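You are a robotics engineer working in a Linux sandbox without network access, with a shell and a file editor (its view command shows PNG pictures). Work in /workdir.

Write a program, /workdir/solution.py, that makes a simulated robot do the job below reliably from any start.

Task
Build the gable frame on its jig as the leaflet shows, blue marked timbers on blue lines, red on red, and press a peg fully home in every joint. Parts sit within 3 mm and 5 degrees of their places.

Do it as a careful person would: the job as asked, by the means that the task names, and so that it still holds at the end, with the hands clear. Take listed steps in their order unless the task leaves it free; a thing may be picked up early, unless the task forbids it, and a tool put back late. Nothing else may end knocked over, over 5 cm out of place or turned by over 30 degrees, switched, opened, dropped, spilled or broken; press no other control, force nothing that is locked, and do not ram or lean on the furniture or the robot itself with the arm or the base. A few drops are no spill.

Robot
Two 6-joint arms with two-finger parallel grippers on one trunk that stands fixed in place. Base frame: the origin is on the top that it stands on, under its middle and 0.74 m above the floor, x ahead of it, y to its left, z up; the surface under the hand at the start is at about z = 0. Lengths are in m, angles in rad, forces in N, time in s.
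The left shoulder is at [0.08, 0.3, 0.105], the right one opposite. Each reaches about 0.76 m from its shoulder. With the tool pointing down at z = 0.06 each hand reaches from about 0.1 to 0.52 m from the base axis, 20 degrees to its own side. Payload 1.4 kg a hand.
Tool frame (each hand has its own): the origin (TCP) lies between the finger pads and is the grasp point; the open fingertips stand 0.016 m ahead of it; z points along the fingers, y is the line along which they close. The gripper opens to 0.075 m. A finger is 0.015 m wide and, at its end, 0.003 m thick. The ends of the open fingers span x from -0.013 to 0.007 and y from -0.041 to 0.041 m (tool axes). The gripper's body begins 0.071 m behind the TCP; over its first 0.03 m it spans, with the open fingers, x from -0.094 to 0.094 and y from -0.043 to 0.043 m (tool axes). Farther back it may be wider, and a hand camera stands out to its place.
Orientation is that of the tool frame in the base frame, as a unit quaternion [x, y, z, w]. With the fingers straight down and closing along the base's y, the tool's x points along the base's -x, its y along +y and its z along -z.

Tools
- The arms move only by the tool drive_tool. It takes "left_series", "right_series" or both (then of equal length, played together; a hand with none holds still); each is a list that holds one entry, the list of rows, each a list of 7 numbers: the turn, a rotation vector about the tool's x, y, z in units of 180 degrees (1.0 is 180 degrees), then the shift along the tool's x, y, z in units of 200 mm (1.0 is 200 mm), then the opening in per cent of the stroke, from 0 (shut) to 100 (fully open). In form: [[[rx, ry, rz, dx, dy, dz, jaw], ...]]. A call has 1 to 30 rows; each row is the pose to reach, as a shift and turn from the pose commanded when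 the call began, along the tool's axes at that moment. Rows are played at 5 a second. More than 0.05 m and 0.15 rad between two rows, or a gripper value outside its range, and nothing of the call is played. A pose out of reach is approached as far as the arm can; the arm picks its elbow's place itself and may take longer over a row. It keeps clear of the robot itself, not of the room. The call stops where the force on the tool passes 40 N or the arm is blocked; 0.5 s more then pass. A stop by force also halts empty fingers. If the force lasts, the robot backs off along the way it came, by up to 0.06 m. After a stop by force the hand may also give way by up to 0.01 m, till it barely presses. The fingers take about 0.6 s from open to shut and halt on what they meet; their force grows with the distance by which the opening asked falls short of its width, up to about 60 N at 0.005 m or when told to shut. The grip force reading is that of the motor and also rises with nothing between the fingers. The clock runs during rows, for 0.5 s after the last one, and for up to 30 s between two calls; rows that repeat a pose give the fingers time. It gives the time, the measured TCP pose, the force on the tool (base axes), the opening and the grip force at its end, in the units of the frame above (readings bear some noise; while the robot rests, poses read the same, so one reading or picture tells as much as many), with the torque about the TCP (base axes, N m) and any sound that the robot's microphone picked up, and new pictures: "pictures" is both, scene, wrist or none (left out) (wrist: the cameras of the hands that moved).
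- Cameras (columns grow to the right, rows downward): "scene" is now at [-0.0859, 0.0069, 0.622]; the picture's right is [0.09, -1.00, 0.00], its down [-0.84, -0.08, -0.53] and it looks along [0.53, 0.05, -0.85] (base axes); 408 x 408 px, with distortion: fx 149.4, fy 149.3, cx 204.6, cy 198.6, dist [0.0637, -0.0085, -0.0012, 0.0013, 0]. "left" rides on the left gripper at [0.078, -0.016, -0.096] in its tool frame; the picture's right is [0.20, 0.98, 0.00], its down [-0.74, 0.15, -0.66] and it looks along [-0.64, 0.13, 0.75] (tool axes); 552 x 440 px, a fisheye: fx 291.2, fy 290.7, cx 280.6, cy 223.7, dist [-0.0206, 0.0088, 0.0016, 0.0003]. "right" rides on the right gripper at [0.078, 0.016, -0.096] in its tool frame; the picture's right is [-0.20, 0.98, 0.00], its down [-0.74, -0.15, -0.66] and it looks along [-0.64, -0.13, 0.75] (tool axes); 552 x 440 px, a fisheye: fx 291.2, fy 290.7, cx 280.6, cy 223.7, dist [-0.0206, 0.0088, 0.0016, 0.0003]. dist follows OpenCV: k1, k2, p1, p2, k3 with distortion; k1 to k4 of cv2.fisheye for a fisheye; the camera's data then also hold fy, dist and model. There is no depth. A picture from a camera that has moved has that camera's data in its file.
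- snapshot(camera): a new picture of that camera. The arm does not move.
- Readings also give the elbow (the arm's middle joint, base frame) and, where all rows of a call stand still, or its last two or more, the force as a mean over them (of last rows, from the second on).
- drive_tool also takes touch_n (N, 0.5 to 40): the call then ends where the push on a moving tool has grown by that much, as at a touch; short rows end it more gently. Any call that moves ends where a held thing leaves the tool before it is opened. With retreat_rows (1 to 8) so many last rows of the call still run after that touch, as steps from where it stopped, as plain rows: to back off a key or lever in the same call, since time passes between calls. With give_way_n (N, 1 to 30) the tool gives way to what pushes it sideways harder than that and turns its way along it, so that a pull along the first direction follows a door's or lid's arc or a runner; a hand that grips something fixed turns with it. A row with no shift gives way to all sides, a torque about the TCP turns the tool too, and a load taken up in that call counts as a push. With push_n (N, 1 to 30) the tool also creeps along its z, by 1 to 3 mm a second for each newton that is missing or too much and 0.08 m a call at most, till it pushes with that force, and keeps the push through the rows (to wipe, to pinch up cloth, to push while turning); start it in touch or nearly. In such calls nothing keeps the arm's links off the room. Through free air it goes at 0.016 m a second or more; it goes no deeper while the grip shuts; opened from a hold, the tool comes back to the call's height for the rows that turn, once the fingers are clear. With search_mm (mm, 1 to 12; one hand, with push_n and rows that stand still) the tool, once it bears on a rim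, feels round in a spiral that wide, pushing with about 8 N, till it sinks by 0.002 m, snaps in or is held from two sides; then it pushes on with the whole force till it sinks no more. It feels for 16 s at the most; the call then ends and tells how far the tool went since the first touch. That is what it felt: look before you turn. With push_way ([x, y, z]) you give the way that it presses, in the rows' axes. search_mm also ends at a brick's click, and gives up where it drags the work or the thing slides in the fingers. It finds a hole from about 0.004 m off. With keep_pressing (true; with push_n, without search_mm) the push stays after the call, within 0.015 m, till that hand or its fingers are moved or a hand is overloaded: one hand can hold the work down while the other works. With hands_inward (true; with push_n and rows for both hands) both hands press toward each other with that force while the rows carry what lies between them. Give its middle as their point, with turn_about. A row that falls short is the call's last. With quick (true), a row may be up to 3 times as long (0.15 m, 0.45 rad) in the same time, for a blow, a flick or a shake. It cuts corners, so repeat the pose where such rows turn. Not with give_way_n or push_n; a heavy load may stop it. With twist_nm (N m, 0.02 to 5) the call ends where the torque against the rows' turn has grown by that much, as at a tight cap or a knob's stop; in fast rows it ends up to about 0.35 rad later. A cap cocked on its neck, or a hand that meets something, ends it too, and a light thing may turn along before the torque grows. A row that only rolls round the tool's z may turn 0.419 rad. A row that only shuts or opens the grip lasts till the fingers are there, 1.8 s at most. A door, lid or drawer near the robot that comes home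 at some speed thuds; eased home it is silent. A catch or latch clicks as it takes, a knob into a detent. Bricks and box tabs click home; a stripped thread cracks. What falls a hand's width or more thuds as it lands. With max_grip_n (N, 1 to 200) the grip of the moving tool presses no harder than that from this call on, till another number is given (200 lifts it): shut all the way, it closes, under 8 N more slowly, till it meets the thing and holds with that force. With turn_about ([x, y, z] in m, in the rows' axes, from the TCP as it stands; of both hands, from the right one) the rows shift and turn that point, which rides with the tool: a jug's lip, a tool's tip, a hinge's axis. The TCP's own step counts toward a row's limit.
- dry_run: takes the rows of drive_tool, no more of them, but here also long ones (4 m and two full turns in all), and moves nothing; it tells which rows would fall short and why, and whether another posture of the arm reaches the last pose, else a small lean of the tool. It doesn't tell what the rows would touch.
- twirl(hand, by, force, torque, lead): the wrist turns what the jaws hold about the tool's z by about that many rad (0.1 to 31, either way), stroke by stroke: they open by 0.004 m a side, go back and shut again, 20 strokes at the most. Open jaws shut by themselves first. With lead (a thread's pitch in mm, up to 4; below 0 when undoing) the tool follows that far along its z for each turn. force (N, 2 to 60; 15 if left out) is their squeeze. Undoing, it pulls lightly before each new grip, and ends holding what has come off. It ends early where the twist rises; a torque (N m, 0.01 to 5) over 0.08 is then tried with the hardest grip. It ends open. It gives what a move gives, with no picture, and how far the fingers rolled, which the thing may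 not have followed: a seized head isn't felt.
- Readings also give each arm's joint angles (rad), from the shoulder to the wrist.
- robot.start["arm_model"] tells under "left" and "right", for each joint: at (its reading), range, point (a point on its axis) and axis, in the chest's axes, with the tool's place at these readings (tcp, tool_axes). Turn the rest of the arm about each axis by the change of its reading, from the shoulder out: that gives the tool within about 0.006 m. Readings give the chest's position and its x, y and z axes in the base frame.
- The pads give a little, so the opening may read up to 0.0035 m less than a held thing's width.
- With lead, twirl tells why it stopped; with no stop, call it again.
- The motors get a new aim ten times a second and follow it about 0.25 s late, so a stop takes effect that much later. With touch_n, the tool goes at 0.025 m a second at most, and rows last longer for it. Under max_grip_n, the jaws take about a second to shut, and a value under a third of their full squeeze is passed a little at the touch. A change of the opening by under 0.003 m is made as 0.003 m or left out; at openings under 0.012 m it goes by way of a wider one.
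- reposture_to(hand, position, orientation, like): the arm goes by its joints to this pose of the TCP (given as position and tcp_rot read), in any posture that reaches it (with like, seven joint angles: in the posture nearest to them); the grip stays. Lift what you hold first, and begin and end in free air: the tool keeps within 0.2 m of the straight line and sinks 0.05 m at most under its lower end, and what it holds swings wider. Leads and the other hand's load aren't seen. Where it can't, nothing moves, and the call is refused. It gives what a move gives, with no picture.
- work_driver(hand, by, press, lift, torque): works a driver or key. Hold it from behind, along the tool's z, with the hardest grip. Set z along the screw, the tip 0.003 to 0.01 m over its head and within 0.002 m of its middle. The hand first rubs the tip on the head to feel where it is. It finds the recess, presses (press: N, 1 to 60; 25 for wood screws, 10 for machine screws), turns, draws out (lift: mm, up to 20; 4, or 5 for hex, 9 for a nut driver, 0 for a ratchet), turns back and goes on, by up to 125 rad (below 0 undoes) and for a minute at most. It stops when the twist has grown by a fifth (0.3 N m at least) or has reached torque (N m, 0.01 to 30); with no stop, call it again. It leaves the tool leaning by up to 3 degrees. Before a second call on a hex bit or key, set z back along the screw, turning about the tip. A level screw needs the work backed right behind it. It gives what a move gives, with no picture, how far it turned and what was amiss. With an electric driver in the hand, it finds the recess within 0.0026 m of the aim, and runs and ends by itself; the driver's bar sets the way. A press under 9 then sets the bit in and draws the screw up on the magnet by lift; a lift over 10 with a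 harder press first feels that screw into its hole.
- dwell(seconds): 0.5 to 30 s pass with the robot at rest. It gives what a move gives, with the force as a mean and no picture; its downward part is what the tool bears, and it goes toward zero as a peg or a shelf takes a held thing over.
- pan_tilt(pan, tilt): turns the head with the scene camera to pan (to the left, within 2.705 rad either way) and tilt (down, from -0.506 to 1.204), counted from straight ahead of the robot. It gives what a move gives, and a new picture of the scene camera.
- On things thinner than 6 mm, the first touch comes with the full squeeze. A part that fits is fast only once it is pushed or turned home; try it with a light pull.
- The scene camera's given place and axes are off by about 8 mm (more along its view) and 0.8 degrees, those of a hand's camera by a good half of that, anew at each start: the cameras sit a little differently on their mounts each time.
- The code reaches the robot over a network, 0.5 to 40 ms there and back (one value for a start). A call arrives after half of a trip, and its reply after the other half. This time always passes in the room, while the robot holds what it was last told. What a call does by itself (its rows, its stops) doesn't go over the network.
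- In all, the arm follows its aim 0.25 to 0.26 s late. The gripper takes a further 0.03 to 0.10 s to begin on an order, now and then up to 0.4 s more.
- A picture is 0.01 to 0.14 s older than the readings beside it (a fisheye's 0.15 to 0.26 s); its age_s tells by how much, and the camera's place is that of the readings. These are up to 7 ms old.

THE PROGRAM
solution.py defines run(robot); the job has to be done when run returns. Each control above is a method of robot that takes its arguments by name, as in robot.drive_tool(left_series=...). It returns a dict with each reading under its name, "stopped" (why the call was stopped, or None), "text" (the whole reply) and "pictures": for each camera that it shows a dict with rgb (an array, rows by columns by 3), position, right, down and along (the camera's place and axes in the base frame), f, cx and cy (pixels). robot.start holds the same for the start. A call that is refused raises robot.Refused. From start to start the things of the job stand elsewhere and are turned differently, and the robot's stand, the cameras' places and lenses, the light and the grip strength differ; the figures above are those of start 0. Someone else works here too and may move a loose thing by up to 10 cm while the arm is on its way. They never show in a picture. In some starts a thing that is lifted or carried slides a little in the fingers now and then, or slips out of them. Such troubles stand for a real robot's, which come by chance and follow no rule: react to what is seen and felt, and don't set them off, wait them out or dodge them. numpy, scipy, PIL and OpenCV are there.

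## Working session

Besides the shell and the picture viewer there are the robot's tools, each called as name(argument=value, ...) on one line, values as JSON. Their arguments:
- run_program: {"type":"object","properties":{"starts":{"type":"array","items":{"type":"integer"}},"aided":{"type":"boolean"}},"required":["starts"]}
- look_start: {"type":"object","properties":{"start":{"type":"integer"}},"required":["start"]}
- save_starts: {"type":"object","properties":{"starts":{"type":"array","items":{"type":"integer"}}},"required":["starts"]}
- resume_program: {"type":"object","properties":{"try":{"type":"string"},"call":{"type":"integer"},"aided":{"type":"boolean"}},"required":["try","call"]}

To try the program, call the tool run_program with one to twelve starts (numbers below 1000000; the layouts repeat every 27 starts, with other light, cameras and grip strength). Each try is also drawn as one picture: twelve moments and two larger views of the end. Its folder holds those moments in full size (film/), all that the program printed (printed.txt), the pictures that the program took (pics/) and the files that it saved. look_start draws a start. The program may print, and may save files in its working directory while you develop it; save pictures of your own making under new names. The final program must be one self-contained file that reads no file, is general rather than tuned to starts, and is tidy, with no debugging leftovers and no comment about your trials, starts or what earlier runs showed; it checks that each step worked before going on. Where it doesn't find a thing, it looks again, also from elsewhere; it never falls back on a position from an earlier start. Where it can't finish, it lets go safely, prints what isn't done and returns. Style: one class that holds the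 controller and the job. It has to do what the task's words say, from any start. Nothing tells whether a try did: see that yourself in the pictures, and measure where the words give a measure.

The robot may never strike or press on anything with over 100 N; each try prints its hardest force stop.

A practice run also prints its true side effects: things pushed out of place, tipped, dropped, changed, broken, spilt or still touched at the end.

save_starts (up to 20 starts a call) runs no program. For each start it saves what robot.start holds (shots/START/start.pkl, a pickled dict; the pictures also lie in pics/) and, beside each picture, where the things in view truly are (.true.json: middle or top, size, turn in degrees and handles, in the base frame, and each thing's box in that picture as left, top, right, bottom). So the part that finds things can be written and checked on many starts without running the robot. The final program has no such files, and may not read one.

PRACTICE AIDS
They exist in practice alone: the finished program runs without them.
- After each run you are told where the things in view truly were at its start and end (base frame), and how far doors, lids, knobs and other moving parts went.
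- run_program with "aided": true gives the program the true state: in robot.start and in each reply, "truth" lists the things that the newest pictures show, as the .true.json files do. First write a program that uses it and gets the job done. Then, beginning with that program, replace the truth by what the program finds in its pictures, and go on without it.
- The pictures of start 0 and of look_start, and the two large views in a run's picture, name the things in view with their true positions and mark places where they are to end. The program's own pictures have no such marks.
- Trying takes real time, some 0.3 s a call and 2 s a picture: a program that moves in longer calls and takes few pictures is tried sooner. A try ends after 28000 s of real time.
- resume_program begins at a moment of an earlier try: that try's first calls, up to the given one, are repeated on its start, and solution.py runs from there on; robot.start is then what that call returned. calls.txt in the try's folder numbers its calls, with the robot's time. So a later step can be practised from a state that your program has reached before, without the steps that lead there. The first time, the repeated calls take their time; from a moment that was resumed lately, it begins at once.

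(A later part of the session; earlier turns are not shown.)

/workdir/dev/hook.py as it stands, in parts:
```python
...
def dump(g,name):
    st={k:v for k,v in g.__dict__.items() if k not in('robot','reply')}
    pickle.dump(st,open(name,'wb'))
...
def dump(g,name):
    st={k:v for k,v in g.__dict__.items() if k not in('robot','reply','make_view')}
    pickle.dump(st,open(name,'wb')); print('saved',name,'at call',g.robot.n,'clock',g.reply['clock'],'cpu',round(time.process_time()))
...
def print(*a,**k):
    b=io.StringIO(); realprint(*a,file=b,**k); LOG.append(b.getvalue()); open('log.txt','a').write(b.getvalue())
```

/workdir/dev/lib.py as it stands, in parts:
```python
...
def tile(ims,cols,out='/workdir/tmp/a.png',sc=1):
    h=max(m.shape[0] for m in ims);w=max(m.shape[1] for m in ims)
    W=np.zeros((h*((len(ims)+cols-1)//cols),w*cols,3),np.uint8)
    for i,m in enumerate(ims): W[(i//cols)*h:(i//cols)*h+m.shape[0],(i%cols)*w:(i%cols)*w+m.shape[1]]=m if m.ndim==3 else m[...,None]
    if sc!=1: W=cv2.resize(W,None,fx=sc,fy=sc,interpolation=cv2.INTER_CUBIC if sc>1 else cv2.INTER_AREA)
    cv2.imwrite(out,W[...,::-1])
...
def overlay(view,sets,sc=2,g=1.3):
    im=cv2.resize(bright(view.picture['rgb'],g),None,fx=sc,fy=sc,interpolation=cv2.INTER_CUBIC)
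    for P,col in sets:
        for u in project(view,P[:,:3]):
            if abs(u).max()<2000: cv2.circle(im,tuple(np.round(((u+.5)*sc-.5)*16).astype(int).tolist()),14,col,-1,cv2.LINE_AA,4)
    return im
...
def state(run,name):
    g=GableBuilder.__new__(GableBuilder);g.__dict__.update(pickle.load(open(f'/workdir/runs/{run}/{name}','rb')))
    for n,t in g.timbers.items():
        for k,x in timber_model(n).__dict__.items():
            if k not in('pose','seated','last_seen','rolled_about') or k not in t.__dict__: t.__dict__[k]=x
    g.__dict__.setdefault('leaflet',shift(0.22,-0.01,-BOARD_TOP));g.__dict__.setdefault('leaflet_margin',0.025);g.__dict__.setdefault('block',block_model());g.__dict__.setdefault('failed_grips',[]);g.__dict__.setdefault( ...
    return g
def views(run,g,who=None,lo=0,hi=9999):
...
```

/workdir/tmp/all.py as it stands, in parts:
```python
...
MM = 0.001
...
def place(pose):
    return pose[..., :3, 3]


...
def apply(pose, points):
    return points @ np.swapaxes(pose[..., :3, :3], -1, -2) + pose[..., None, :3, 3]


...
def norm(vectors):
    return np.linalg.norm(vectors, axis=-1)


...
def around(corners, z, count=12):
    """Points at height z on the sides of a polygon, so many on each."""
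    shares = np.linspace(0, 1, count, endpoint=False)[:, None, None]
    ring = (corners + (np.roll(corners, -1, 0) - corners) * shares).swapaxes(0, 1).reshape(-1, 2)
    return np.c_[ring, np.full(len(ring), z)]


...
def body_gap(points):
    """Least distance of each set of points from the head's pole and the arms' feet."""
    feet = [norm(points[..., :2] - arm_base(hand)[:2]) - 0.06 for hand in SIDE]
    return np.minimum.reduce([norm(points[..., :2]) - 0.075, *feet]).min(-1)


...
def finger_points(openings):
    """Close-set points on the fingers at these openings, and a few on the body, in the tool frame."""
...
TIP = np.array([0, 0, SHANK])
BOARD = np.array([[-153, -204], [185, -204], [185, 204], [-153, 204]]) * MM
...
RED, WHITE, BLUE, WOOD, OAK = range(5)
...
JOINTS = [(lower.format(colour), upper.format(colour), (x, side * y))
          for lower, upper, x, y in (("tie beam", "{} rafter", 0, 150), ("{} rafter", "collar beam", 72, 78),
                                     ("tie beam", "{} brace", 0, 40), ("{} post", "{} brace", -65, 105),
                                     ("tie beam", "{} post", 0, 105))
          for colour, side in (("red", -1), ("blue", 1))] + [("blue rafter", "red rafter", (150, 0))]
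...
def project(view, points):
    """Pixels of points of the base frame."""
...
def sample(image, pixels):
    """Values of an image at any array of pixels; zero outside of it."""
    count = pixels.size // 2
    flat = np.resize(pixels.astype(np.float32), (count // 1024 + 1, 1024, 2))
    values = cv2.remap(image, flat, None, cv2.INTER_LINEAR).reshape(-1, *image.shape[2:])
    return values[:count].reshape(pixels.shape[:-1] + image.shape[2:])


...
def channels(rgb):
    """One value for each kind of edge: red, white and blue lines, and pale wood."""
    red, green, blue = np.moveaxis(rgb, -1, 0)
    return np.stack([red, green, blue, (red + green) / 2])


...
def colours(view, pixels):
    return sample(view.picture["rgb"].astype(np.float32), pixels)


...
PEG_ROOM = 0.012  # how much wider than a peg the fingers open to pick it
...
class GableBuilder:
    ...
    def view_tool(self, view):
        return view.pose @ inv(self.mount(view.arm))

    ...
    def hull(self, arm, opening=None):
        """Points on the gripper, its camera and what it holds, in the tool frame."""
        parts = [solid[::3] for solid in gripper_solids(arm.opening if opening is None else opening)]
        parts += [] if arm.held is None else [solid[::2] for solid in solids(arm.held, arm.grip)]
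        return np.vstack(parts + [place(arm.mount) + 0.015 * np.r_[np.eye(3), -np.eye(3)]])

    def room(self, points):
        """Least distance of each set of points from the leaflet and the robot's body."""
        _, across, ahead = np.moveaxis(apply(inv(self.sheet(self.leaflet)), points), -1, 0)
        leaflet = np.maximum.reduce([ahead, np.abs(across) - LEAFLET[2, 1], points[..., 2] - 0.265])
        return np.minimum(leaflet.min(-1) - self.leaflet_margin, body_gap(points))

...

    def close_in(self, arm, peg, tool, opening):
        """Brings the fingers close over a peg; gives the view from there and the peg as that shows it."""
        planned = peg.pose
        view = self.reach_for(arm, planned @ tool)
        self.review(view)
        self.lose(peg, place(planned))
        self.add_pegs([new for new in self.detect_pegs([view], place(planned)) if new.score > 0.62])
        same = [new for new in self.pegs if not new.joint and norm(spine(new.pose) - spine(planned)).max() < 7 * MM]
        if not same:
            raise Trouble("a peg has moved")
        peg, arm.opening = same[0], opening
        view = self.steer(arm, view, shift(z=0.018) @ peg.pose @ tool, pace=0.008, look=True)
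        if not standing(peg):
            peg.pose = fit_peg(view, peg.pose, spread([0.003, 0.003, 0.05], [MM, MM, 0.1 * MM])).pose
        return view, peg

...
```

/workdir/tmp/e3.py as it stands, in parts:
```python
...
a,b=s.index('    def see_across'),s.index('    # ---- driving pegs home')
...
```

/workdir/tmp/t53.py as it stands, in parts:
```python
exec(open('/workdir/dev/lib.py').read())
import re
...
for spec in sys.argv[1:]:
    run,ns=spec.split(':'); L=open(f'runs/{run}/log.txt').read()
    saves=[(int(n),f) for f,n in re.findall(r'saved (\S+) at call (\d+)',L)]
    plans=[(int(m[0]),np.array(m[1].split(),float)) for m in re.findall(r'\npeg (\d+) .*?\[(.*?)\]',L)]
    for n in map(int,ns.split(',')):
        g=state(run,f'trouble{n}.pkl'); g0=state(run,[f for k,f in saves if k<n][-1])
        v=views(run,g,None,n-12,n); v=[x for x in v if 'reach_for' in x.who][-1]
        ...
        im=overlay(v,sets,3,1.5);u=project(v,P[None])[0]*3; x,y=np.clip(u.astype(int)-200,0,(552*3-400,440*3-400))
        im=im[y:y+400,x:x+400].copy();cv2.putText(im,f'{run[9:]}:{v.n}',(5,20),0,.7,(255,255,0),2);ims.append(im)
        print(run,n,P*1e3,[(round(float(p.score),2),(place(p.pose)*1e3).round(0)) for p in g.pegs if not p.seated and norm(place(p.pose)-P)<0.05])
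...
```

View /workdir/tmp/a.png

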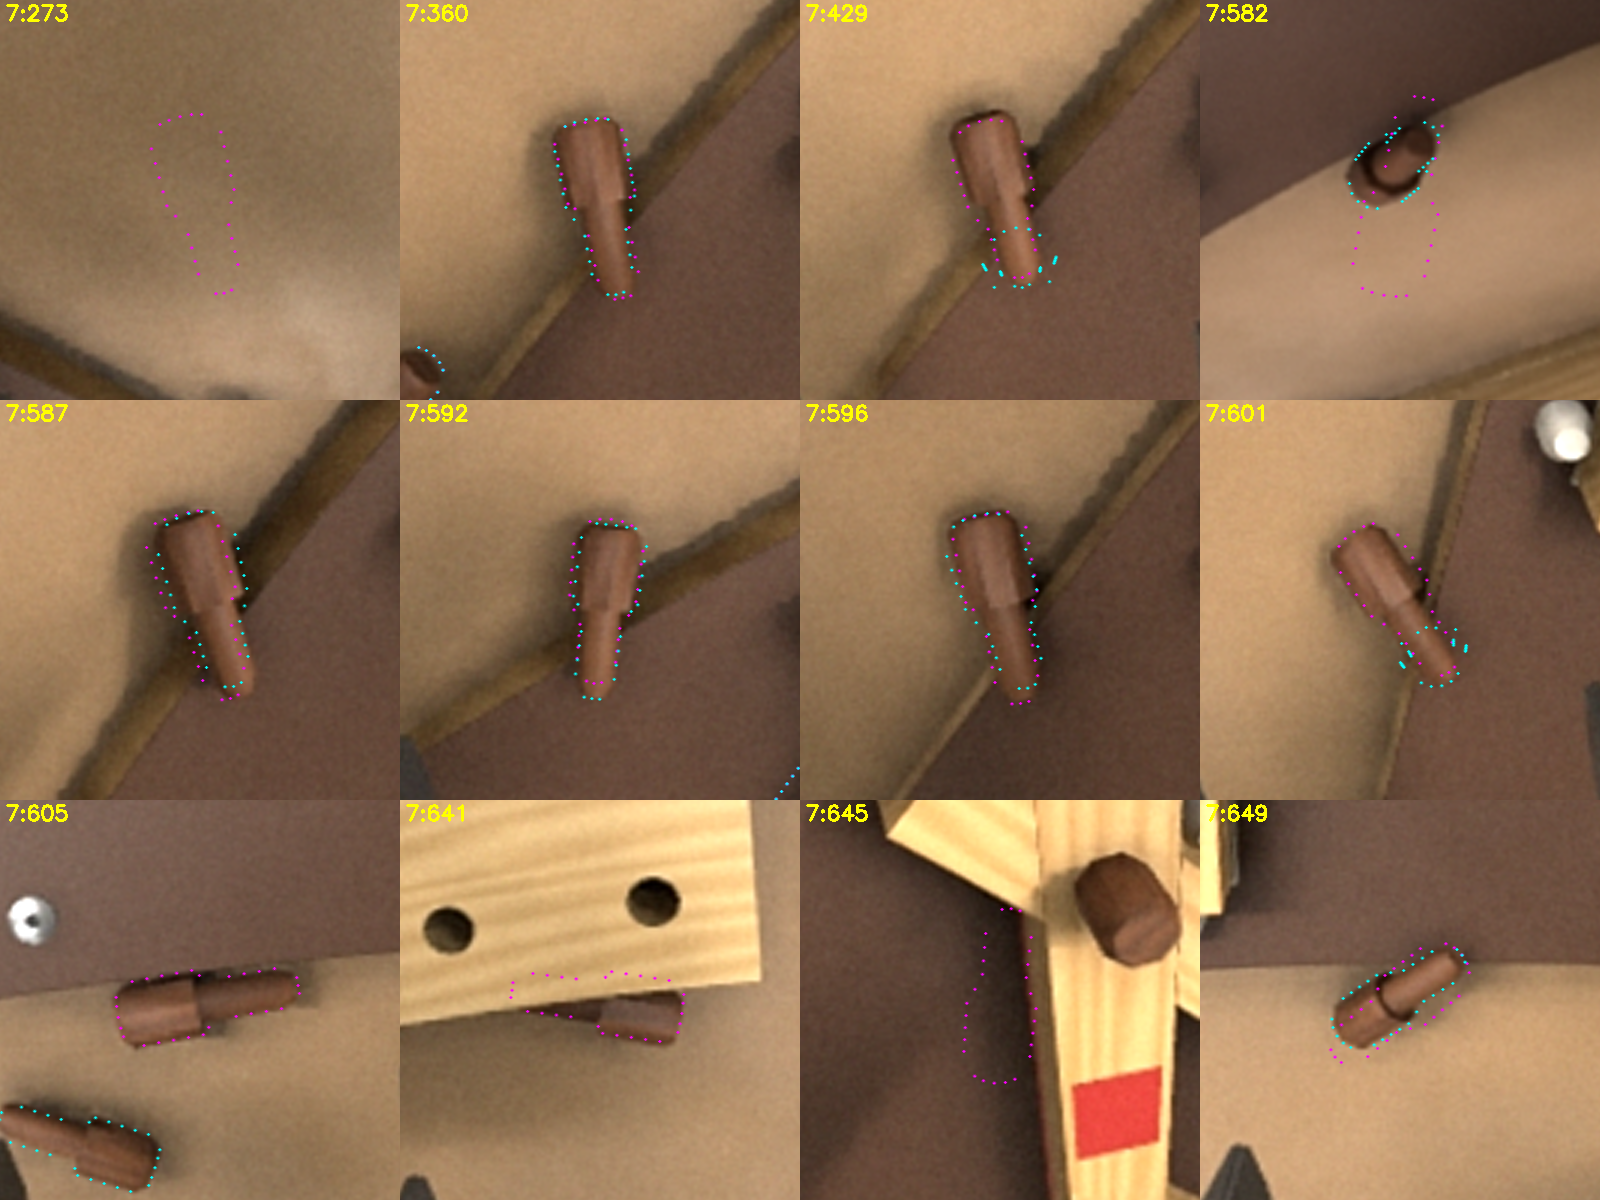

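```bash
cd /workdir; grep -B6 -A1 "missed the peg" runs/036_start{7,13,14,3}/log.txt | cut -d/ -f2- | cut -c1-170 | grep -E "peg |descended|again|!|TROUBLE" | sed 's/log.txt//'; cat > tmp/t54.py <<'E'
exec(open('/workdir/dev/lib.py').read())
import re
ims=[]
for spec in sys.argv[1:]:
    run,ns=spec.split(':'); L=open(f'runs/{run}/log.txt').read()
    plans=[(int(m[0]),np.array(m[1].split(),float)) for m in re.findall(r'\npeg (\d+) .*?\[(.*?)\]',L)]
    for n in map(int,ns.split(',')):
        g=state(run,f'trouble{n}.pkl')
        v=views(run,g,None,n-12,n); v=[x for x in v if 'close_in' in x.who][-1]
        P=[p for k,p in plans if k<n][-1]/1e3
        tool=g.failed_grips[-1]; w=float(re.findall(r'\npeg %d \S+ \S+ (\S+)'%[k for k,p in plans if k<n][-1],L)[0])
        F=apply(tool,finger_points([w+PEG_ROOM])); F=F[F[:,2]<0.014]
        sets=[(F,(255,0,255)),(apply(g.jig,around(BOARD,0,100)),(0,255,0))]
        im=overlay(v,sets,3,1.5);u=project(v,P[None])[0]*3; x,y=np.clip(u.astype(int)-250,0,(552*3-500,440*3-500))
        im=im[y:y+500,x:x+500].copy();cv2.putText(im,f'{run[9:]}:{v.n}',(5,20),0,.7,(255,255,0),2);ims.append(im)
        print(run,n,w,P*1e3,tool[:3,2],[(t['centre'],t.get('tilt')) for t in v.truth if 'peg' in t['name'] and norm(np.array(t['centre'])-P)<0.03])
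tile(ims,3)
E
python3 tmp/t54.py 036_start7:715,778 036_start13:614,625,716,836,952 036_start14:679 036_start3:595
```

```text
036_start7/-peg 703 6.8 right 0.013000000000000001 False [ 269.193 -133.876   11.272] [-0.9    0.     0.435]
036_start7/-TROUBLE a peg has moved 705
036_start7/-peg 707 13.7 right 0.013000000000000001 False [ 267.735 -131.671    6.5  ] [-1. -0.  0.]
036_start7/-    descended [1.  1.3 1.5]
036_start7/:TROUBLE the fingers missed the peg 715
036_start7/-peg 768 15.1 right 0.035 False [ 267.177 -130.429    6.5  ] [ 0.03  -0.98   0.196]
036_start7/-    descended [-0.9  0.3 -0.2]
036_start7/-   ! 774 drive_tool stopped in row 1 (right hand): the force on the tool passed its limit at 40 N (the readings are from after the stop); the commanded
036_start7/:TROUBLE the fingers missed the peg 778
036_start13/-peg 605 9.7 right 0.008 True [ 159.67 -326.89    6.5 ] [-0.9   -0.    -0.435]
036_start13/-    descended [ 0.4  1.5 10.9]
036_start13/-    again [0.1 1.2 9.6]
036_start13/:TROUBLE the fingers missed the peg 614
036_start13/-peg 617 13.7 right 0.013000000000000001 False [ 355.444 -131.433    6.5  ] [-1. -0.  0.]
036_start13/-    descended [-0.7  1.3  0.7]
036_start13/:TROUBLE the fingers missed the peg 625
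036_start13/-peg 707 17.7 right 0.035 False [ 356.165 -129.691    6.5  ] [-0.03   0.98   0.196]
036_start13/-    descended [-0.7  1.6  0.3]
036_start13/:TROUBLE the fingers missed the peg 716
036_start13/-peg 772 11.1 left 0.013000000000000001 False [341.852  -2.459  26.827] [-0.825  0.     0.565]
036_start13/-TROUBLE a peg has moved 774
036_start13/-peg 827 14.3 right 0.035 False [ 375.663 -131.843    6.5  ] [ 0.03  -0.98   0.196]
036_start13/-    descended [-0.3 -0.8  0.1]
036_start13/:TROUBLE the fingers missed the peg 836
036_start13/-peg 889 10.7 right 0.013000000000000001 False [398.05    8.36   22.539] [ 0.989  0.    -0.149]
036_start13/-TROUBLE a peg has moved 892
036_start13/-peg 943 14.3 right 0.035 False [ 380.437 -133.296    6.5  ] [-0.059  0.98   0.19 ]
036_start13/-    descended [-0.2  3.   1.3]
036_start13/:TROUBLE the fingers missed the peg 952
036_start14/-peg 671 13.7 right 0.013000000000000001 False [ 513.528 -129.136    6.5  ] [ 0.962 -0.272  0.029]
036_start14/-    descended [1.3 2.  2.1]
036_start14/:TROUBLE the fingers missed the peg 679
036_start3/-peg 585 14.8 right 0.013000000000000001 False [ 142.56  -346.251    6.5  ] [0.835 0.29  0.468]
036_start3/-    descended [0.3 0.  5.5]
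036_start3/-    again [0.3 0.2 5. ]
036_start3/:TROUBLE the fingers missed the peg 595
036_start7 715 0.013000000000000001 [ 267.735 -131.671    6.5  ] [-0.034  0.388 -0.921] []
036_start7 778 0.035 [ 267.177 -130.429    6.5  ] [ 0.178  0.171 -0.969] []
036_start13 614 0.008 [ 159.67 -326.89    6.5 ] [-0.484  0.279 -0.829] [([0.163, -0.326, 0.007], 90)]
036_start13 625 0.013000000000000001 [ 355.444 -131.433    6.5  ] [-0.042  0.387 -0.921] [([0.361, -0.131, 0.006], 90)]
036_start13 716 0.035 [ 356.165 -129.691    6.5  ] [ 0.183  0.165 -0.969] [([0.361, -0.131, 0.006], 90)]
036_start13 836 0.035 [ 375.663 -131.843    6.5  ] [ 0.179  0.17  -0.969] [([0.381, -0.134, 0.006], 90)]
036_start13 952 0.035 [ 380.437 -133.296    6.5  ] [ 0.142  0.321 -0.936] [([0.385, -0.134, 0.006], 90)]
036_start14 679 0.013000000000000001 [ 513.528 -129.136    6.5  ] [ 0.106  0.399 -0.911] []
036_start3 595 0.013000000000000001 [ 142.56  -346.251    6.5  ] [-0.468  0.051 -0.882] [([0.148, -0.343, 0.007], 90)]
```

View /workdir/tmp/a.png

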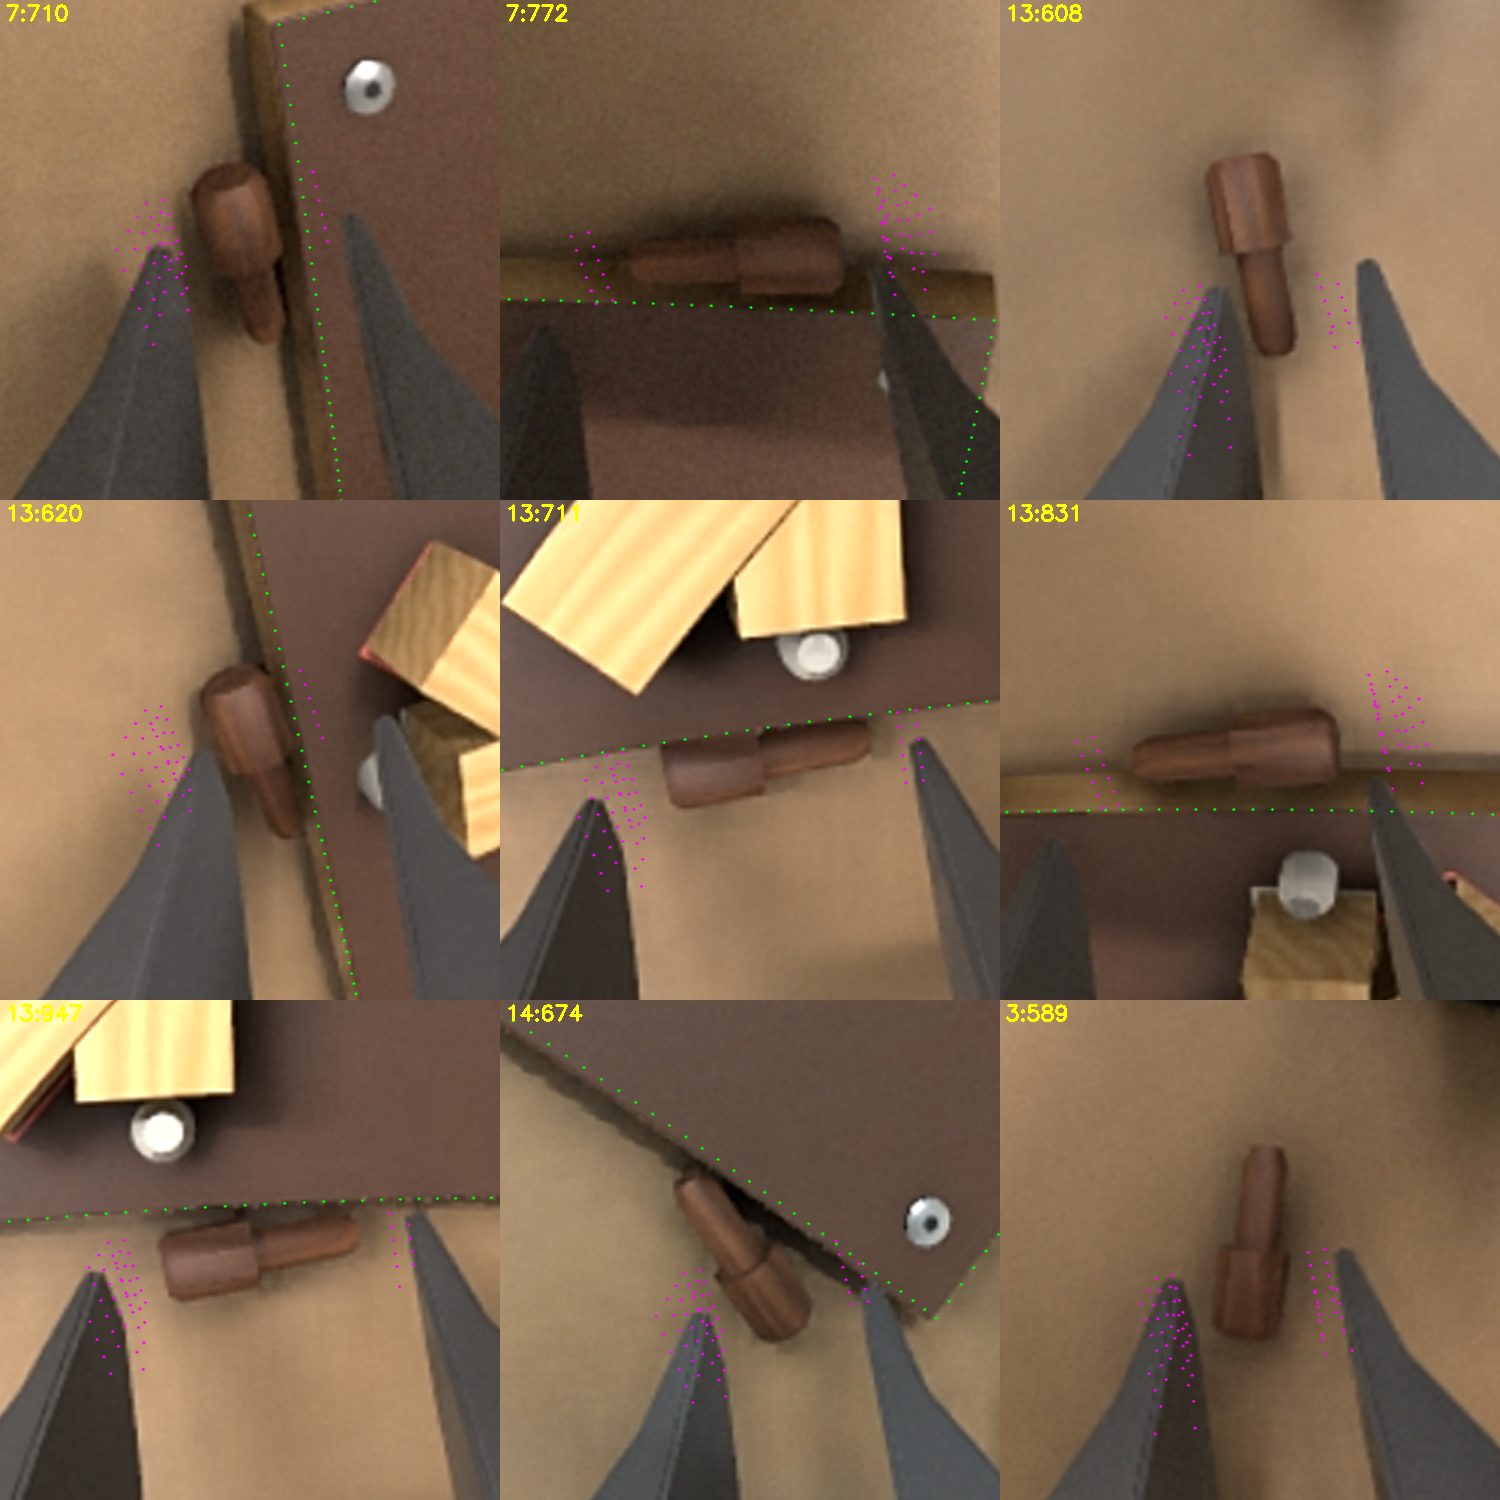

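```bash
cd /workdir; cat > tmp/t55.py <<'E'
exec(open('/workdir/dev/lib.py').read())
for run,name in [('036_start11','trouble496'),('036_start11','trouble499'),('036_start3','trouble656'),('036_start3','trouble665')]:
    g=state(run,name+'.pkl'); a=g.right
    T=g.tool(a); H=apply(T,g.hull(a))
    print(run,name,'q',a.q,'want',a.want,'tool',place(T),T[:3,2],'low',H[:,2].min(),'room',g.room(H),'body',body_gap(H),getattr(a.held,'name',None), 'last failed', g.failed_grips and place(g.failed_grips[-1]))
E
python3 tmp/t55.py; sed -n '/^peg 489/,/trouble499/p' runs/036_start11/log.txt | cut -c1-200;  sed -n '/^peg 648/,/^peg 668/p' runs/036_start3/log.txt | cut -c1-250; sed -n '/^peg 328/,/^peg 363/p' runs/036_start13/log.txt | cut -c1-200; sed -n '/^peg 572/,/^peg 588/p' runs/036_start14/log.txt | cut -c1-200;  sed -n '/^peg 538/,/^peg 554/p' runs/036_start2/log.txt | cut -c1-300
```

```text
036_start11 trouble496 q [-0.928 -0.175  2.278  1.278  0.156  0.579] want [-0.93  -0.169  2.281  1.274  0.153  0.575] tool [ 0.165 -0.364  0.068] [-0.039  0.283 -0.958] low 0.05065434682451182 room 0.037064842698033826 body 0.037064842698033826 peg last failed []
036_start11 trouble499 q [-0.929 -0.177  2.267  1.292  0.156  0.577] want [-0.93  -0.174  2.269  1.291  0.153  0.575] tool [ 0.165 -0.365  0.071] [-0.039  0.283 -0.958] low 0.05369353874818815 room 0.037442419421858275 body 0.037442419421858275 peg last failed []
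036_start3 trouble656 q [-0.314 -0.219  2.337  1.344 -0.015 -0.607] want [-0.308 -0.215  2.338  1.346 -0.02  -0.597] tool [ 0.136 -0.357  0.069] [-0.32   0.086 -0.943] low 0.04960777885237613 room 0.01139765422137591 body 0.01139765422137591 peg last failed [ 0.157 -0.348  0.021]
036_start3 trouble665 q [ 0.909 -0.129  2.271  1.303 -0.162 -0.989] want [ 0.913 -0.124  2.273  1.305 -0.162 -0.989] tool [ 0.191 -0.238  0.07 ] [-0.062 -0.35  -0.935] low 0.0456566579861187 room 0.03594103691503715 body 0.03594103691503715 None last failed [ 0.199 -0.257  0.019]
peg 489 7.1 right 0.013000000000000001 False [ 162.596 -352.188    6.5  ] [0.955 0.    0.296]
    descended [-1.   0.4  0.1]
   picked 496 0.94 0.0116
TROUBLE the right arm finds no free way 496
saved trouble496.pkl at call 496 clock 1092.0 cpu 144
TROUBLE the right arm finds no free way 499
saved trouble499.pkl at call 499 clock 1096.9 cpu 145
peg 648 19.6 right 0.013000000000000001 False [ 123.432 -355.486    6.5  ] [0.955 0.    0.296]
   ! 650 drive_tool None ["right hand out of reach, approached as far as the arm can: row 10 (row 10: the arm would meet the robot's body; short by 0.004 m and 0.017 rad)"]
    descended [ 0.3 -0.3  0.2]
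   picked 656 0.97 0.0111
TROUBLE the right arm finds no free way 656
saved trouble656.pkl at call 656 clock 1457.9 cpu 180
peg 665 1.7 right 0.008 True [ 192.594 -249.023    6.5  ] [-1.  0.  0.]
TROUBLE the right arm finds no free way 665
saved trouble665.pkl at call 665 clock 1474.5 cpu 181
peg 668 2.6 right 0.008 True [ 192.594 -249.023    6.5  ] [ 0.955  0.    -0.296]
peg 328 0.8 right 0.008 True [ 481.608 -132.037   13.007] [-0.989  0.    -0.149]
    descended [-1.9 -0.2  3.2]
    again [-1.6  0.1  3.2]
   picked 336 0.9 0.0067
   joint ('red rafter', 'collar beam', (72, -78)) 0.26 1.4 nominal [ 5.133  0.    40.932]
   across 344 11 1.0 [-1.9 -0.  -3.5]
    measured 8 0.89 [ 1.8 -0.2 37.7]
     348 [-0.6 -2.3 40.4]
    measured 8 0.89 [ 2.  -0.1 37.8]
     349 [ 0.1  0.8 22.9]
     352 [-1.6  2.  15.1]
    tip [0.321]
   entered 0 [ 0.3  0.2 40.9]
     354 [ 0.4  0.7 12.5]
   ! 358 drive_tool stopped in row 6 (left hand): the arm was blocked; the commanded pose is now the measured one []
     360 [2.2 1.9 1.2]
  clearance 3.60491012682964
  checked 363 7 0.33 1.0 [0.  0.1 0. ]
saved p2.pkl at call 363 clock 819.4 cpu 124
peg 363 0.8 right 0.008 True [ 226.982 -286.198    6.5  ] [-0.989  0.     0.149]
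peg 572 2.5 right 0.008 True [ 611.74  -252.205    6.5  ] [ 0.825  0.    -0.565]
    descended [-1.1 -1.5  1.2]
   picked 579 0.97 0.0065
   joint ('blue post', 'blue brace', (-65, 105)) 0.26 1.0 nominal [ 5.133  0.    40.932]
TROUBLE the right arm does not reach there 579
saved trouble579.pkl at call 579 clock 1198.2 cpu 151
peg 588 1.1 right 0.008 True [ 516.67  -240.117    6.5  ] [ 0.955  0.    -0.296]
peg 538 8.1 left 0.013000000000000001 False [  -6.666 -199.298    6.5  ] [0.86  0.296 0.416]
   ! 539 drive_tool None ["left hand out of reach, approached as far as the arm can: row 19 (row 19: the arm would meet the robot's body; short by 0.017 m and 0.087 rad)"]
TROUBLE the left arm stopped short (out of reach) 539
saved trouble539.pkl at call 539 clock 1162.1 cpu 135
peg 542 8.4 left 0.013000000000000001 False [  -6.666 -199.298    6.5  ] [0.955 0.29  0.059]
    descended [-1.   0.6  1.6]
   picked 548 0.91 0.0107
peg 554 0.7 right 0.008 True [ 175.747 -103.923   18.5  ] [-1.  0.  0.]
```

```bash
cd /workdir; cat > tmp/t56.py <<'E'
exec(open('/workdir/dev/lib.py').read())
run='036_start13'; g=state(run,'p2.pkl'); ims=[]
home=g.home(JOINTS[2])
for v in views(run,g,None,348,363)+views(run,g,None,385,396)[-2:]:
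    im=overlay(v,[],3,1.3);u=project(v,place(home)[None])[0]*3; x,y=np.clip(u.astype(int)-200,0,(552*3-400,440*3-400))
    im=im[y:y+400,x:x+400].copy();cv2.putText(im,f'{v.n}',(5,20),0,.7,(255,255,0),2);ims.append(im)
    print(v.n,[(t['name'][:6],t['centre'],t.get('tilt')) for t in v.truth if ('peg' in t['name'] and norm(np.array(t['centre'])-place(home))<0.04) or 'collar' in t['name'] or 'red marked raf' in t['name']])
tile(ims,4)
E
python3 tmp/t56.py
```

```text
348 [('collar', [0.441, 0.08, 0.022], 0), ('red ma', [0.431, -0.007, 0.022], 0), ('oak pe', [0.44, 0.001, 0.071], 0)]
349 [('collar', [0.441, 0.08, 0.022], 0), ('red ma', [0.431, -0.007, 0.022], 0), ('oak pe', [0.44, 0.004, 0.054], 0)]
352 [('collar', [0.441, 0.08, 0.022], 0), ('red ma', [0.431, -0.007, 0.022], 0), ('oak pe', [0.439, 0.005, 0.049], 1)]
354 [('collar', [0.441, 0.08, 0.022], 0), ('red ma', [0.431, -0.007, 0.022], 0), ('oak pe', [0.439, 0.005, 0.049], 1)]
360 [('collar', [0.442, 0.084, 0.022], 0), ('red ma', [0.431, -0.007, 0.022], 0), ('oak pe', [0.441, 0.006, 0.039], 1)]
363 [('collar', [0.442, 0.084, 0.022], 0), ('red ma', [0.431, -0.007, 0.022], 0), ('oak pe', [0.441, 0.006, 0.039], 1)]
393 [('collar', [0.442, 0.084, 0.022], 0), ('red ma', [0.431, -0.007, 0.022], 0), ('oak pe', [0.441, 0.006, 0.04], 2)]
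396 [('collar', [0.442, 0.083, 0.022], 0), ('red ma', [0.431, -0.007, 0.022], 0), ('oak pe', [0.441, 0.005, 0.039], 1)]
```

View /workdir/tmp/a.png

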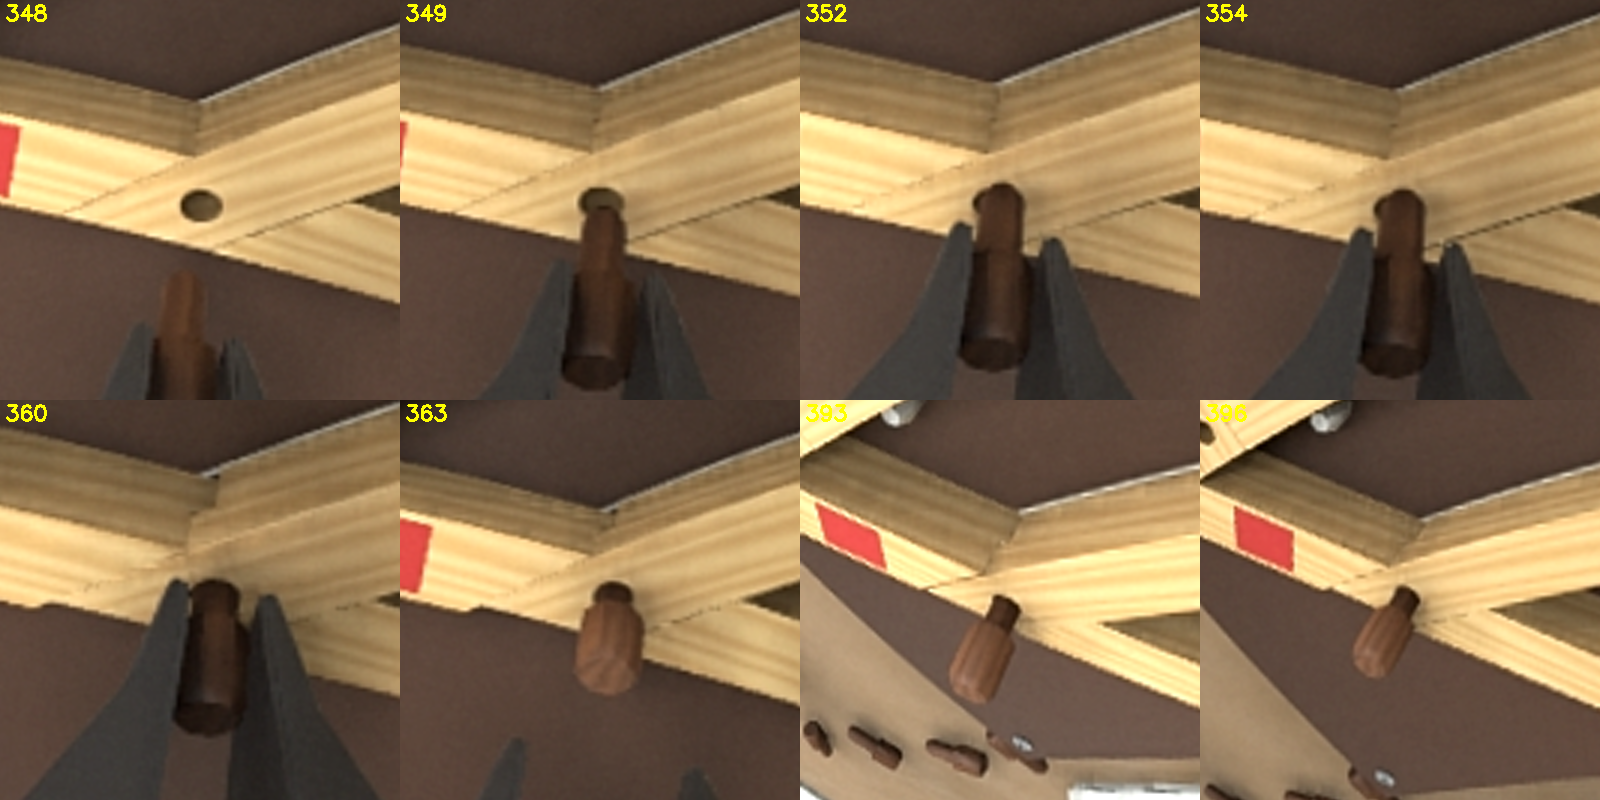

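```bash
cd /workdir; cat > tmp/t57.py <<'E'
exec(open('/workdir/dev/lib.py').read())
import re
out=[]
for run in sorted(glob.glob('runs/036_start*')):
    run=run[5:]; L=open(f'runs/{run}/log.txt').read(); g=state(run,'t7.pkl')
    for m in re.finditer(r'\n +(\d+) \[([^\]\[]*)\]\n    tip \[(.*?)\]\n(   entered)?',L):
        n=int(m[1]); v=views(run,g,None,n,n)[0]; miss=np.array(m[2].split(),float)
        T=g.view_tool(v)@v.grip; tip=apply(T,TIP[None])[0]
        tr=[t for t in v.truth if 'peg' in t['name'] and 'block' not in t['name'] and norm(np.array(t['centre'])-place(T))<0.025 and t['centre'][2]>0.0315]
        z=tr[0]['centre'][2] if tr else np.nan
        pts=tip+np.outer(np.arange(-6,9,1),[0,0,MM])
        c=colours(v,project(v,pts)); w=channels(c)[WOOD]
        u=project(v,tip[None])[0]; x,y=np.round(u).astype(int); patch=v.picture['rgb'][y-24:y+24,x-24:x+24]
        out.append((run,n,bool(m[4]),z,miss,float(m[3]),w,sample(v.oak,project(v,pts)),patch,c))
pickle.dump(out,open('tmp/entries.pkl','wb'))
for o in sorted(out,key=lambda o:np.nan_to_num(o[3],nan=1)):
    if not np.isnan(o[3]) or o[2]: print(o[0][9:],o[1],'E' if o[2] else '-',o[3],o[4][2],round(o[5],2),(o[6]/o[6].max()*10).round().astype(int)[2:13], int(o[6].max()))
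E
python3 tmp/t57.py | awk 'NR%1==0' | cut -c1-90 | head -130
```

```text
11 484 E 0.034 4.4 0.0 [ 9 10 10 10 10  9  9  9  9  8  8] 126
11 314 E 0.035 5.1 0.0 [ 9  9  9 10  9  9  9  9 10 10  9] 117
11 436 E 0.035 5.5 0.0 [ 8  8  8  8  9 10 10  9  9  9  9] 137
13 323 E 0.035 5.0 0.0 [ 9  9  9 10 10 10 10 10  9  9  8] 130
13 391 E 0.035 4.4 0.07 [10 10  9  9  9  8  9  8  8  8  9] 153
13 501 E 0.035 5.4 0.0 [ 6  6  7  9 10  9  9 10 10  9  9] 178
14 296 E 0.035 5.2 0.0 [ 8 10 10 10 10 10  9  9  8  7  7] 143
14 331 E 0.035 4.7 0.0 [ 8  9  9  9  9  9 10 10 10 10  9] 146
2 309 E 0.035 4.3 0.0 [ 7  7  7  8  8  9 10 10  9  9  9] 138
2 382 E 0.035 4.8 0.0 [ 8  9 10 10 10 10  9  9  9  9  8] 181
3 256 E 0.035 4.6 0.0 [ 9  9  9 10 10 10 10 10 10  9  9] 122
3 691 E 0.035 5.5 0.0 [10  9  9  9  9  9  9  9  9  9  8] 97
7 392 E 0.035 4.5 0.0 [ 8  7  7  7  8  8  9  9 10 10 10] 120
7 421 E 0.035 4.7 0.0 [10 10 10 10  9  9  9  9  8  8  9] 110
7 470 E 0.035 4.3 0.0 [ 9  8  8  8  8  9 10 10  9  9  9] 129
7 693 E 0.035 5.4 0.0 [10 10 10 10 10 10  9  9  9  9  8] 135
11 351 E 0.036 5.5 0.0 [ 9  9  9 10 10 10 10  9  8  8  8] 95
13 471 E 0.036 5.7 0.03 [10 10 10  9  9  9  9  9  8  8  8] 144
13 548 E 0.036 6.0 0.0 [10 10 10 10 10 10 10  9  9  9  8] 135
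13 702 E 0.036 5.5 0.0 [10 10 10 10 10 10  9  9  9  8  8] 142
14 400 E 0.036 5.5 0.0 [ 9  9  9  9  9 10 10 10  9  9  8] 132
14 478 E 0.036 5.5 0.0 [10 10 10 10 10 10  9  9  9  9  9] 109
14 511 E 0.036 5.6 0.0 [ 9  9  8  9 10 10  9  9  9  9  8] 149
14 567 E 0.036 5.6 0.0 [ 9  9 10 10 10 10 10  9  9  9  8] 101
14 653 E 0.036 4.3 0.0 [ 8  9 10 10 10 10  9  9  9  8  8] 158
2 493 E 0.036 5.5 0.0 [10  9  9  9  9 10  9  9  9  9  9] 160
2 521 E 0.036 6.0 0.0 [10 10  9  9 10 10 10 10  9  9  8] 159
2 645 E 0.036 6.8 0.0 [ 9  9  9  9 10 10 10  9  9  9  9] 139
3 285 E 0.036 5.6 0.0 [ 9  9 10 10 10 10 10 10  9  8  8] 94
3 353 E 0.036 6.5 0.0 [10 10 10 10  9  9  9  9  9  9  9] 104
3 391 E 0.036 5.7 0.0 [ 8  8  8  9  9 10  9  9  9  9  9] 130
3 418 E 0.036 6.3 0.07 [10  9  9  9  9  9  9  9  8  8  8] 111
3 580 E 0.036 3.3 0.0 [10  9  9 10 10 10 10 10 10 10  9] 111
7 307 E 0.036 5.6 0.0 [ 7  7  8  8  8  9 10 10 10 10  9] 121
7 519 E 0.036 5.0 0.0 [ 9  9  9  9 10 10 10 10 10 10 10] 93
7 633 E 0.036 5.3 0.0 [10 10 10 10 10 10 10 10  9  9  8] 108
2 411 E 0.037 6.8 0.0 [10 10 10 10 10 10 10 10 10  9  9] 129
2 460 E 0.037 6.0 0.0 [ 5  6  6  6  6  9 10 10 10 10  9] 157
2 580 E 0.037 6.0 0.0 [10 10 10 10 10 10 10 10  9  9  9] 143
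3 452 E 0.037 5.8 0.0 [ 6  6  6  6  6  8  8  8 10 10 10] 132
11 476 - 0.049 19.4 0.99 [10 10  8  6  5  6  6  7  7  7  8] 47
13 352 E 0.049 15.1 0.32 [10 10 10 10  8  5  2  2  3  3  3] 144
13 385 - 0.049 18.4 1.0 [8 4 3 3 3 4 4 4 4 4 4] 133
13 449 - 0.049 18.7 1.0 [10  7  3  2  3  3  3  3  3  4  4] 126
13 456 - 0.049 19.2 1.0 [9 5 2 3 3 3 3 3 4 4 4] 123
13 464 - 0.049 19.0 1.0 [9 5 2 3 3 3 3 4 4 4 4] 135
13 542 - 0.049 19.6 1.0 [9 4 3 3 3 3 3 4 4 4 4] 122
14 282 - 0.049 18.1 1.0 [10  6  3  3  3  3  3  3  4  4  4] 143
14 290 - 0.049 18.8 1.0 [10  7  3  3  3  4  4  4  4  4  4] 140
14 472 - 0.049 18.0 1.0 [9 8 4 4 4 4 4 4 5 5 5] 97
14 505 - 0.049 19.2 1.0 [9 6 3 3 3 3 3 4 4 3 3] 128
14 538 - 0.049 18.2 1.0 [10  8  4  4  4  4  4  4  5  5  5] 102
14 546 - 0.049 18.7 1.0 [9 7 4 3 4 4 4 4 4 5 4] 94
14 551 - 0.049 19.0 0.85 [9 7 4 3 4 4 4 4 5 5 5] 86
14 559 - 0.049 19.1 0.96 [9 7 4 4 4 4 4 4 5 5 5] 91
2 366 - 0.049 18.2 1.0 [9 7 4 3 3 3 3 4 4 4 4] 142
2 374 - 0.049 18.9 1.0 [9 5 3 3 3 3 3 4 4 4 4] 142
2 440 - 0.049 20.1 1.0 [8 4 2 2 2 2 2 3 3 3 3] 140
2 448 - 0.049 19.3 1.0 [9 4 2 2 2 2 3 3 3 3 3] 153
2 454 - 0.049 19.2 1.0 [8 4 2 2 2 2 3 3 3 3 3] 150
2 487 - 0.049 18.8 1.0 [9 6 3 3 3 3 3 4 4 4 4] 135
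3 380 - 0.049 18.3 1.0 [9 7 4 3 3 3 3 3 3 3 4] 126
3 386 - 0.049 19.0 1.0 [9 6 3 3 3 3 3 3 3 4 3] 113
7 384 - 0.049 16.7 0.93 [9 9 9 8 5 3 3 3 4 4 4] 106
7 454 - 0.049 19.8 1.0 [9 6 3 2 3 3 3 3 3 3 3] 126
7 462 - 0.049 19.1 1.0 [9 6 3 2 3 3 3 3 3 3 3] 121
7 511 - 0.049 17.2 1.0 [9 9 9 7 4 2 3 3 3 3 4] 97
7 686 - 0.049 18.2 1.0 [10 10  8  4  2  2  3  3  3  3  3] 119
11 307 - 0.05 18.4 1.0 [10 10  6  2  3  3  3  3  3  4  4] 123
11 343 - 0.05 19.4 1.0 [8 5 3 3 3 4 4 4 4 5 5] 91
14 324 - 0.05 18.3 1.0 [10 10  9  6  3  3  3  3  3  3  4] 142
14 360 - 0.05 18.5 1.0 [9 6 4 4 4 4 4 5 5 5 5] 98
14 367 - 0.05 18.8 1.0 [9 6 4 3 4 4 4 4 5 4 5] 106
14 373 - 0.05 19.0 1.0 [9 7 5 4 4 4 4 5 5 5 5] 111
14 378 - 0.05 18.9 0.92 [9 6 4 4 4 4 4 5 5 5 5] 102
14 384 - 0.05 19.0 1.0 [9 6 4 4 4 4 5 5 5 5 5] 115
14 392 - 0.05 18.8 1.0 [9 6 4 4 4 5 5 5 5 5 5] 114
2 639 - 0.05 17.9 0.85 [9 9 9 7 3 3 3 3 3 3 4] 132
7 299 - 0.05 18.8 1.0 [10  9  5  2  3  3  3  3  3  3  3] 110
11 279 E nan 5.3 0.0 [10 10 10 10 10 10 10  9  9  8  8] 147
11 379 E nan 7.7 0.0 [ 8  8  9  9  9 10  9  9  9  9 10] 115
11 407 E nan 6.6 0.06 [10 10  9  9  9  9  9  9  9  9  9] 121
13 296 E nan 5.8 0.0 [ 8 10 10 10 10 10 10  9  9  9  9] 151
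13 420 E nan 5.0 0.0 [ 8  8  8  8  9 10 10  9  9  9  8] 151
13 587 E nan 3.4 0.0 [ 9 10 10 10 10 10  9  9  9  8  8] 159
14 445 E nan 5.3 0.0 [ 8  8  9  9 10 10 10  9  9  9  9] 142
14 609 E nan 9.2 0.03 [10 10 10 10 10 10 10  9  9  9  8] 120
2 253 E nan 5.4 0.0 [10 10 10 10 10 10 10  9  9  8  9] 156
2 280 E nan 6.0 0.04 [ 9  9  9  9  9 10 10 10 10 10  9] 120
2 337 E nan 7.0 0.01 [9 9 9 9 9 9 9 9 9 9 9] 142
3 321 E nan 5.3 0.0 [ 9  9 10 10 10 10  9 10 10 10 10] 109
3 494 E nan 6.5 0.0 [ 9 10 10 10 10 10 10  9  9  8  8] 110
3 539 E nan 5.1 0.0 [ 6  9 10 10 10 10 10  9  9  8  8] 134
7 352 E nan 5.4 0.0 [ 9  9  9  9 10 10 10 10  9  9  8] 108
7 575 E nan 4.5 0.0 [ 7  8 10 10 10 10  9  9  9  9  9] 152
```

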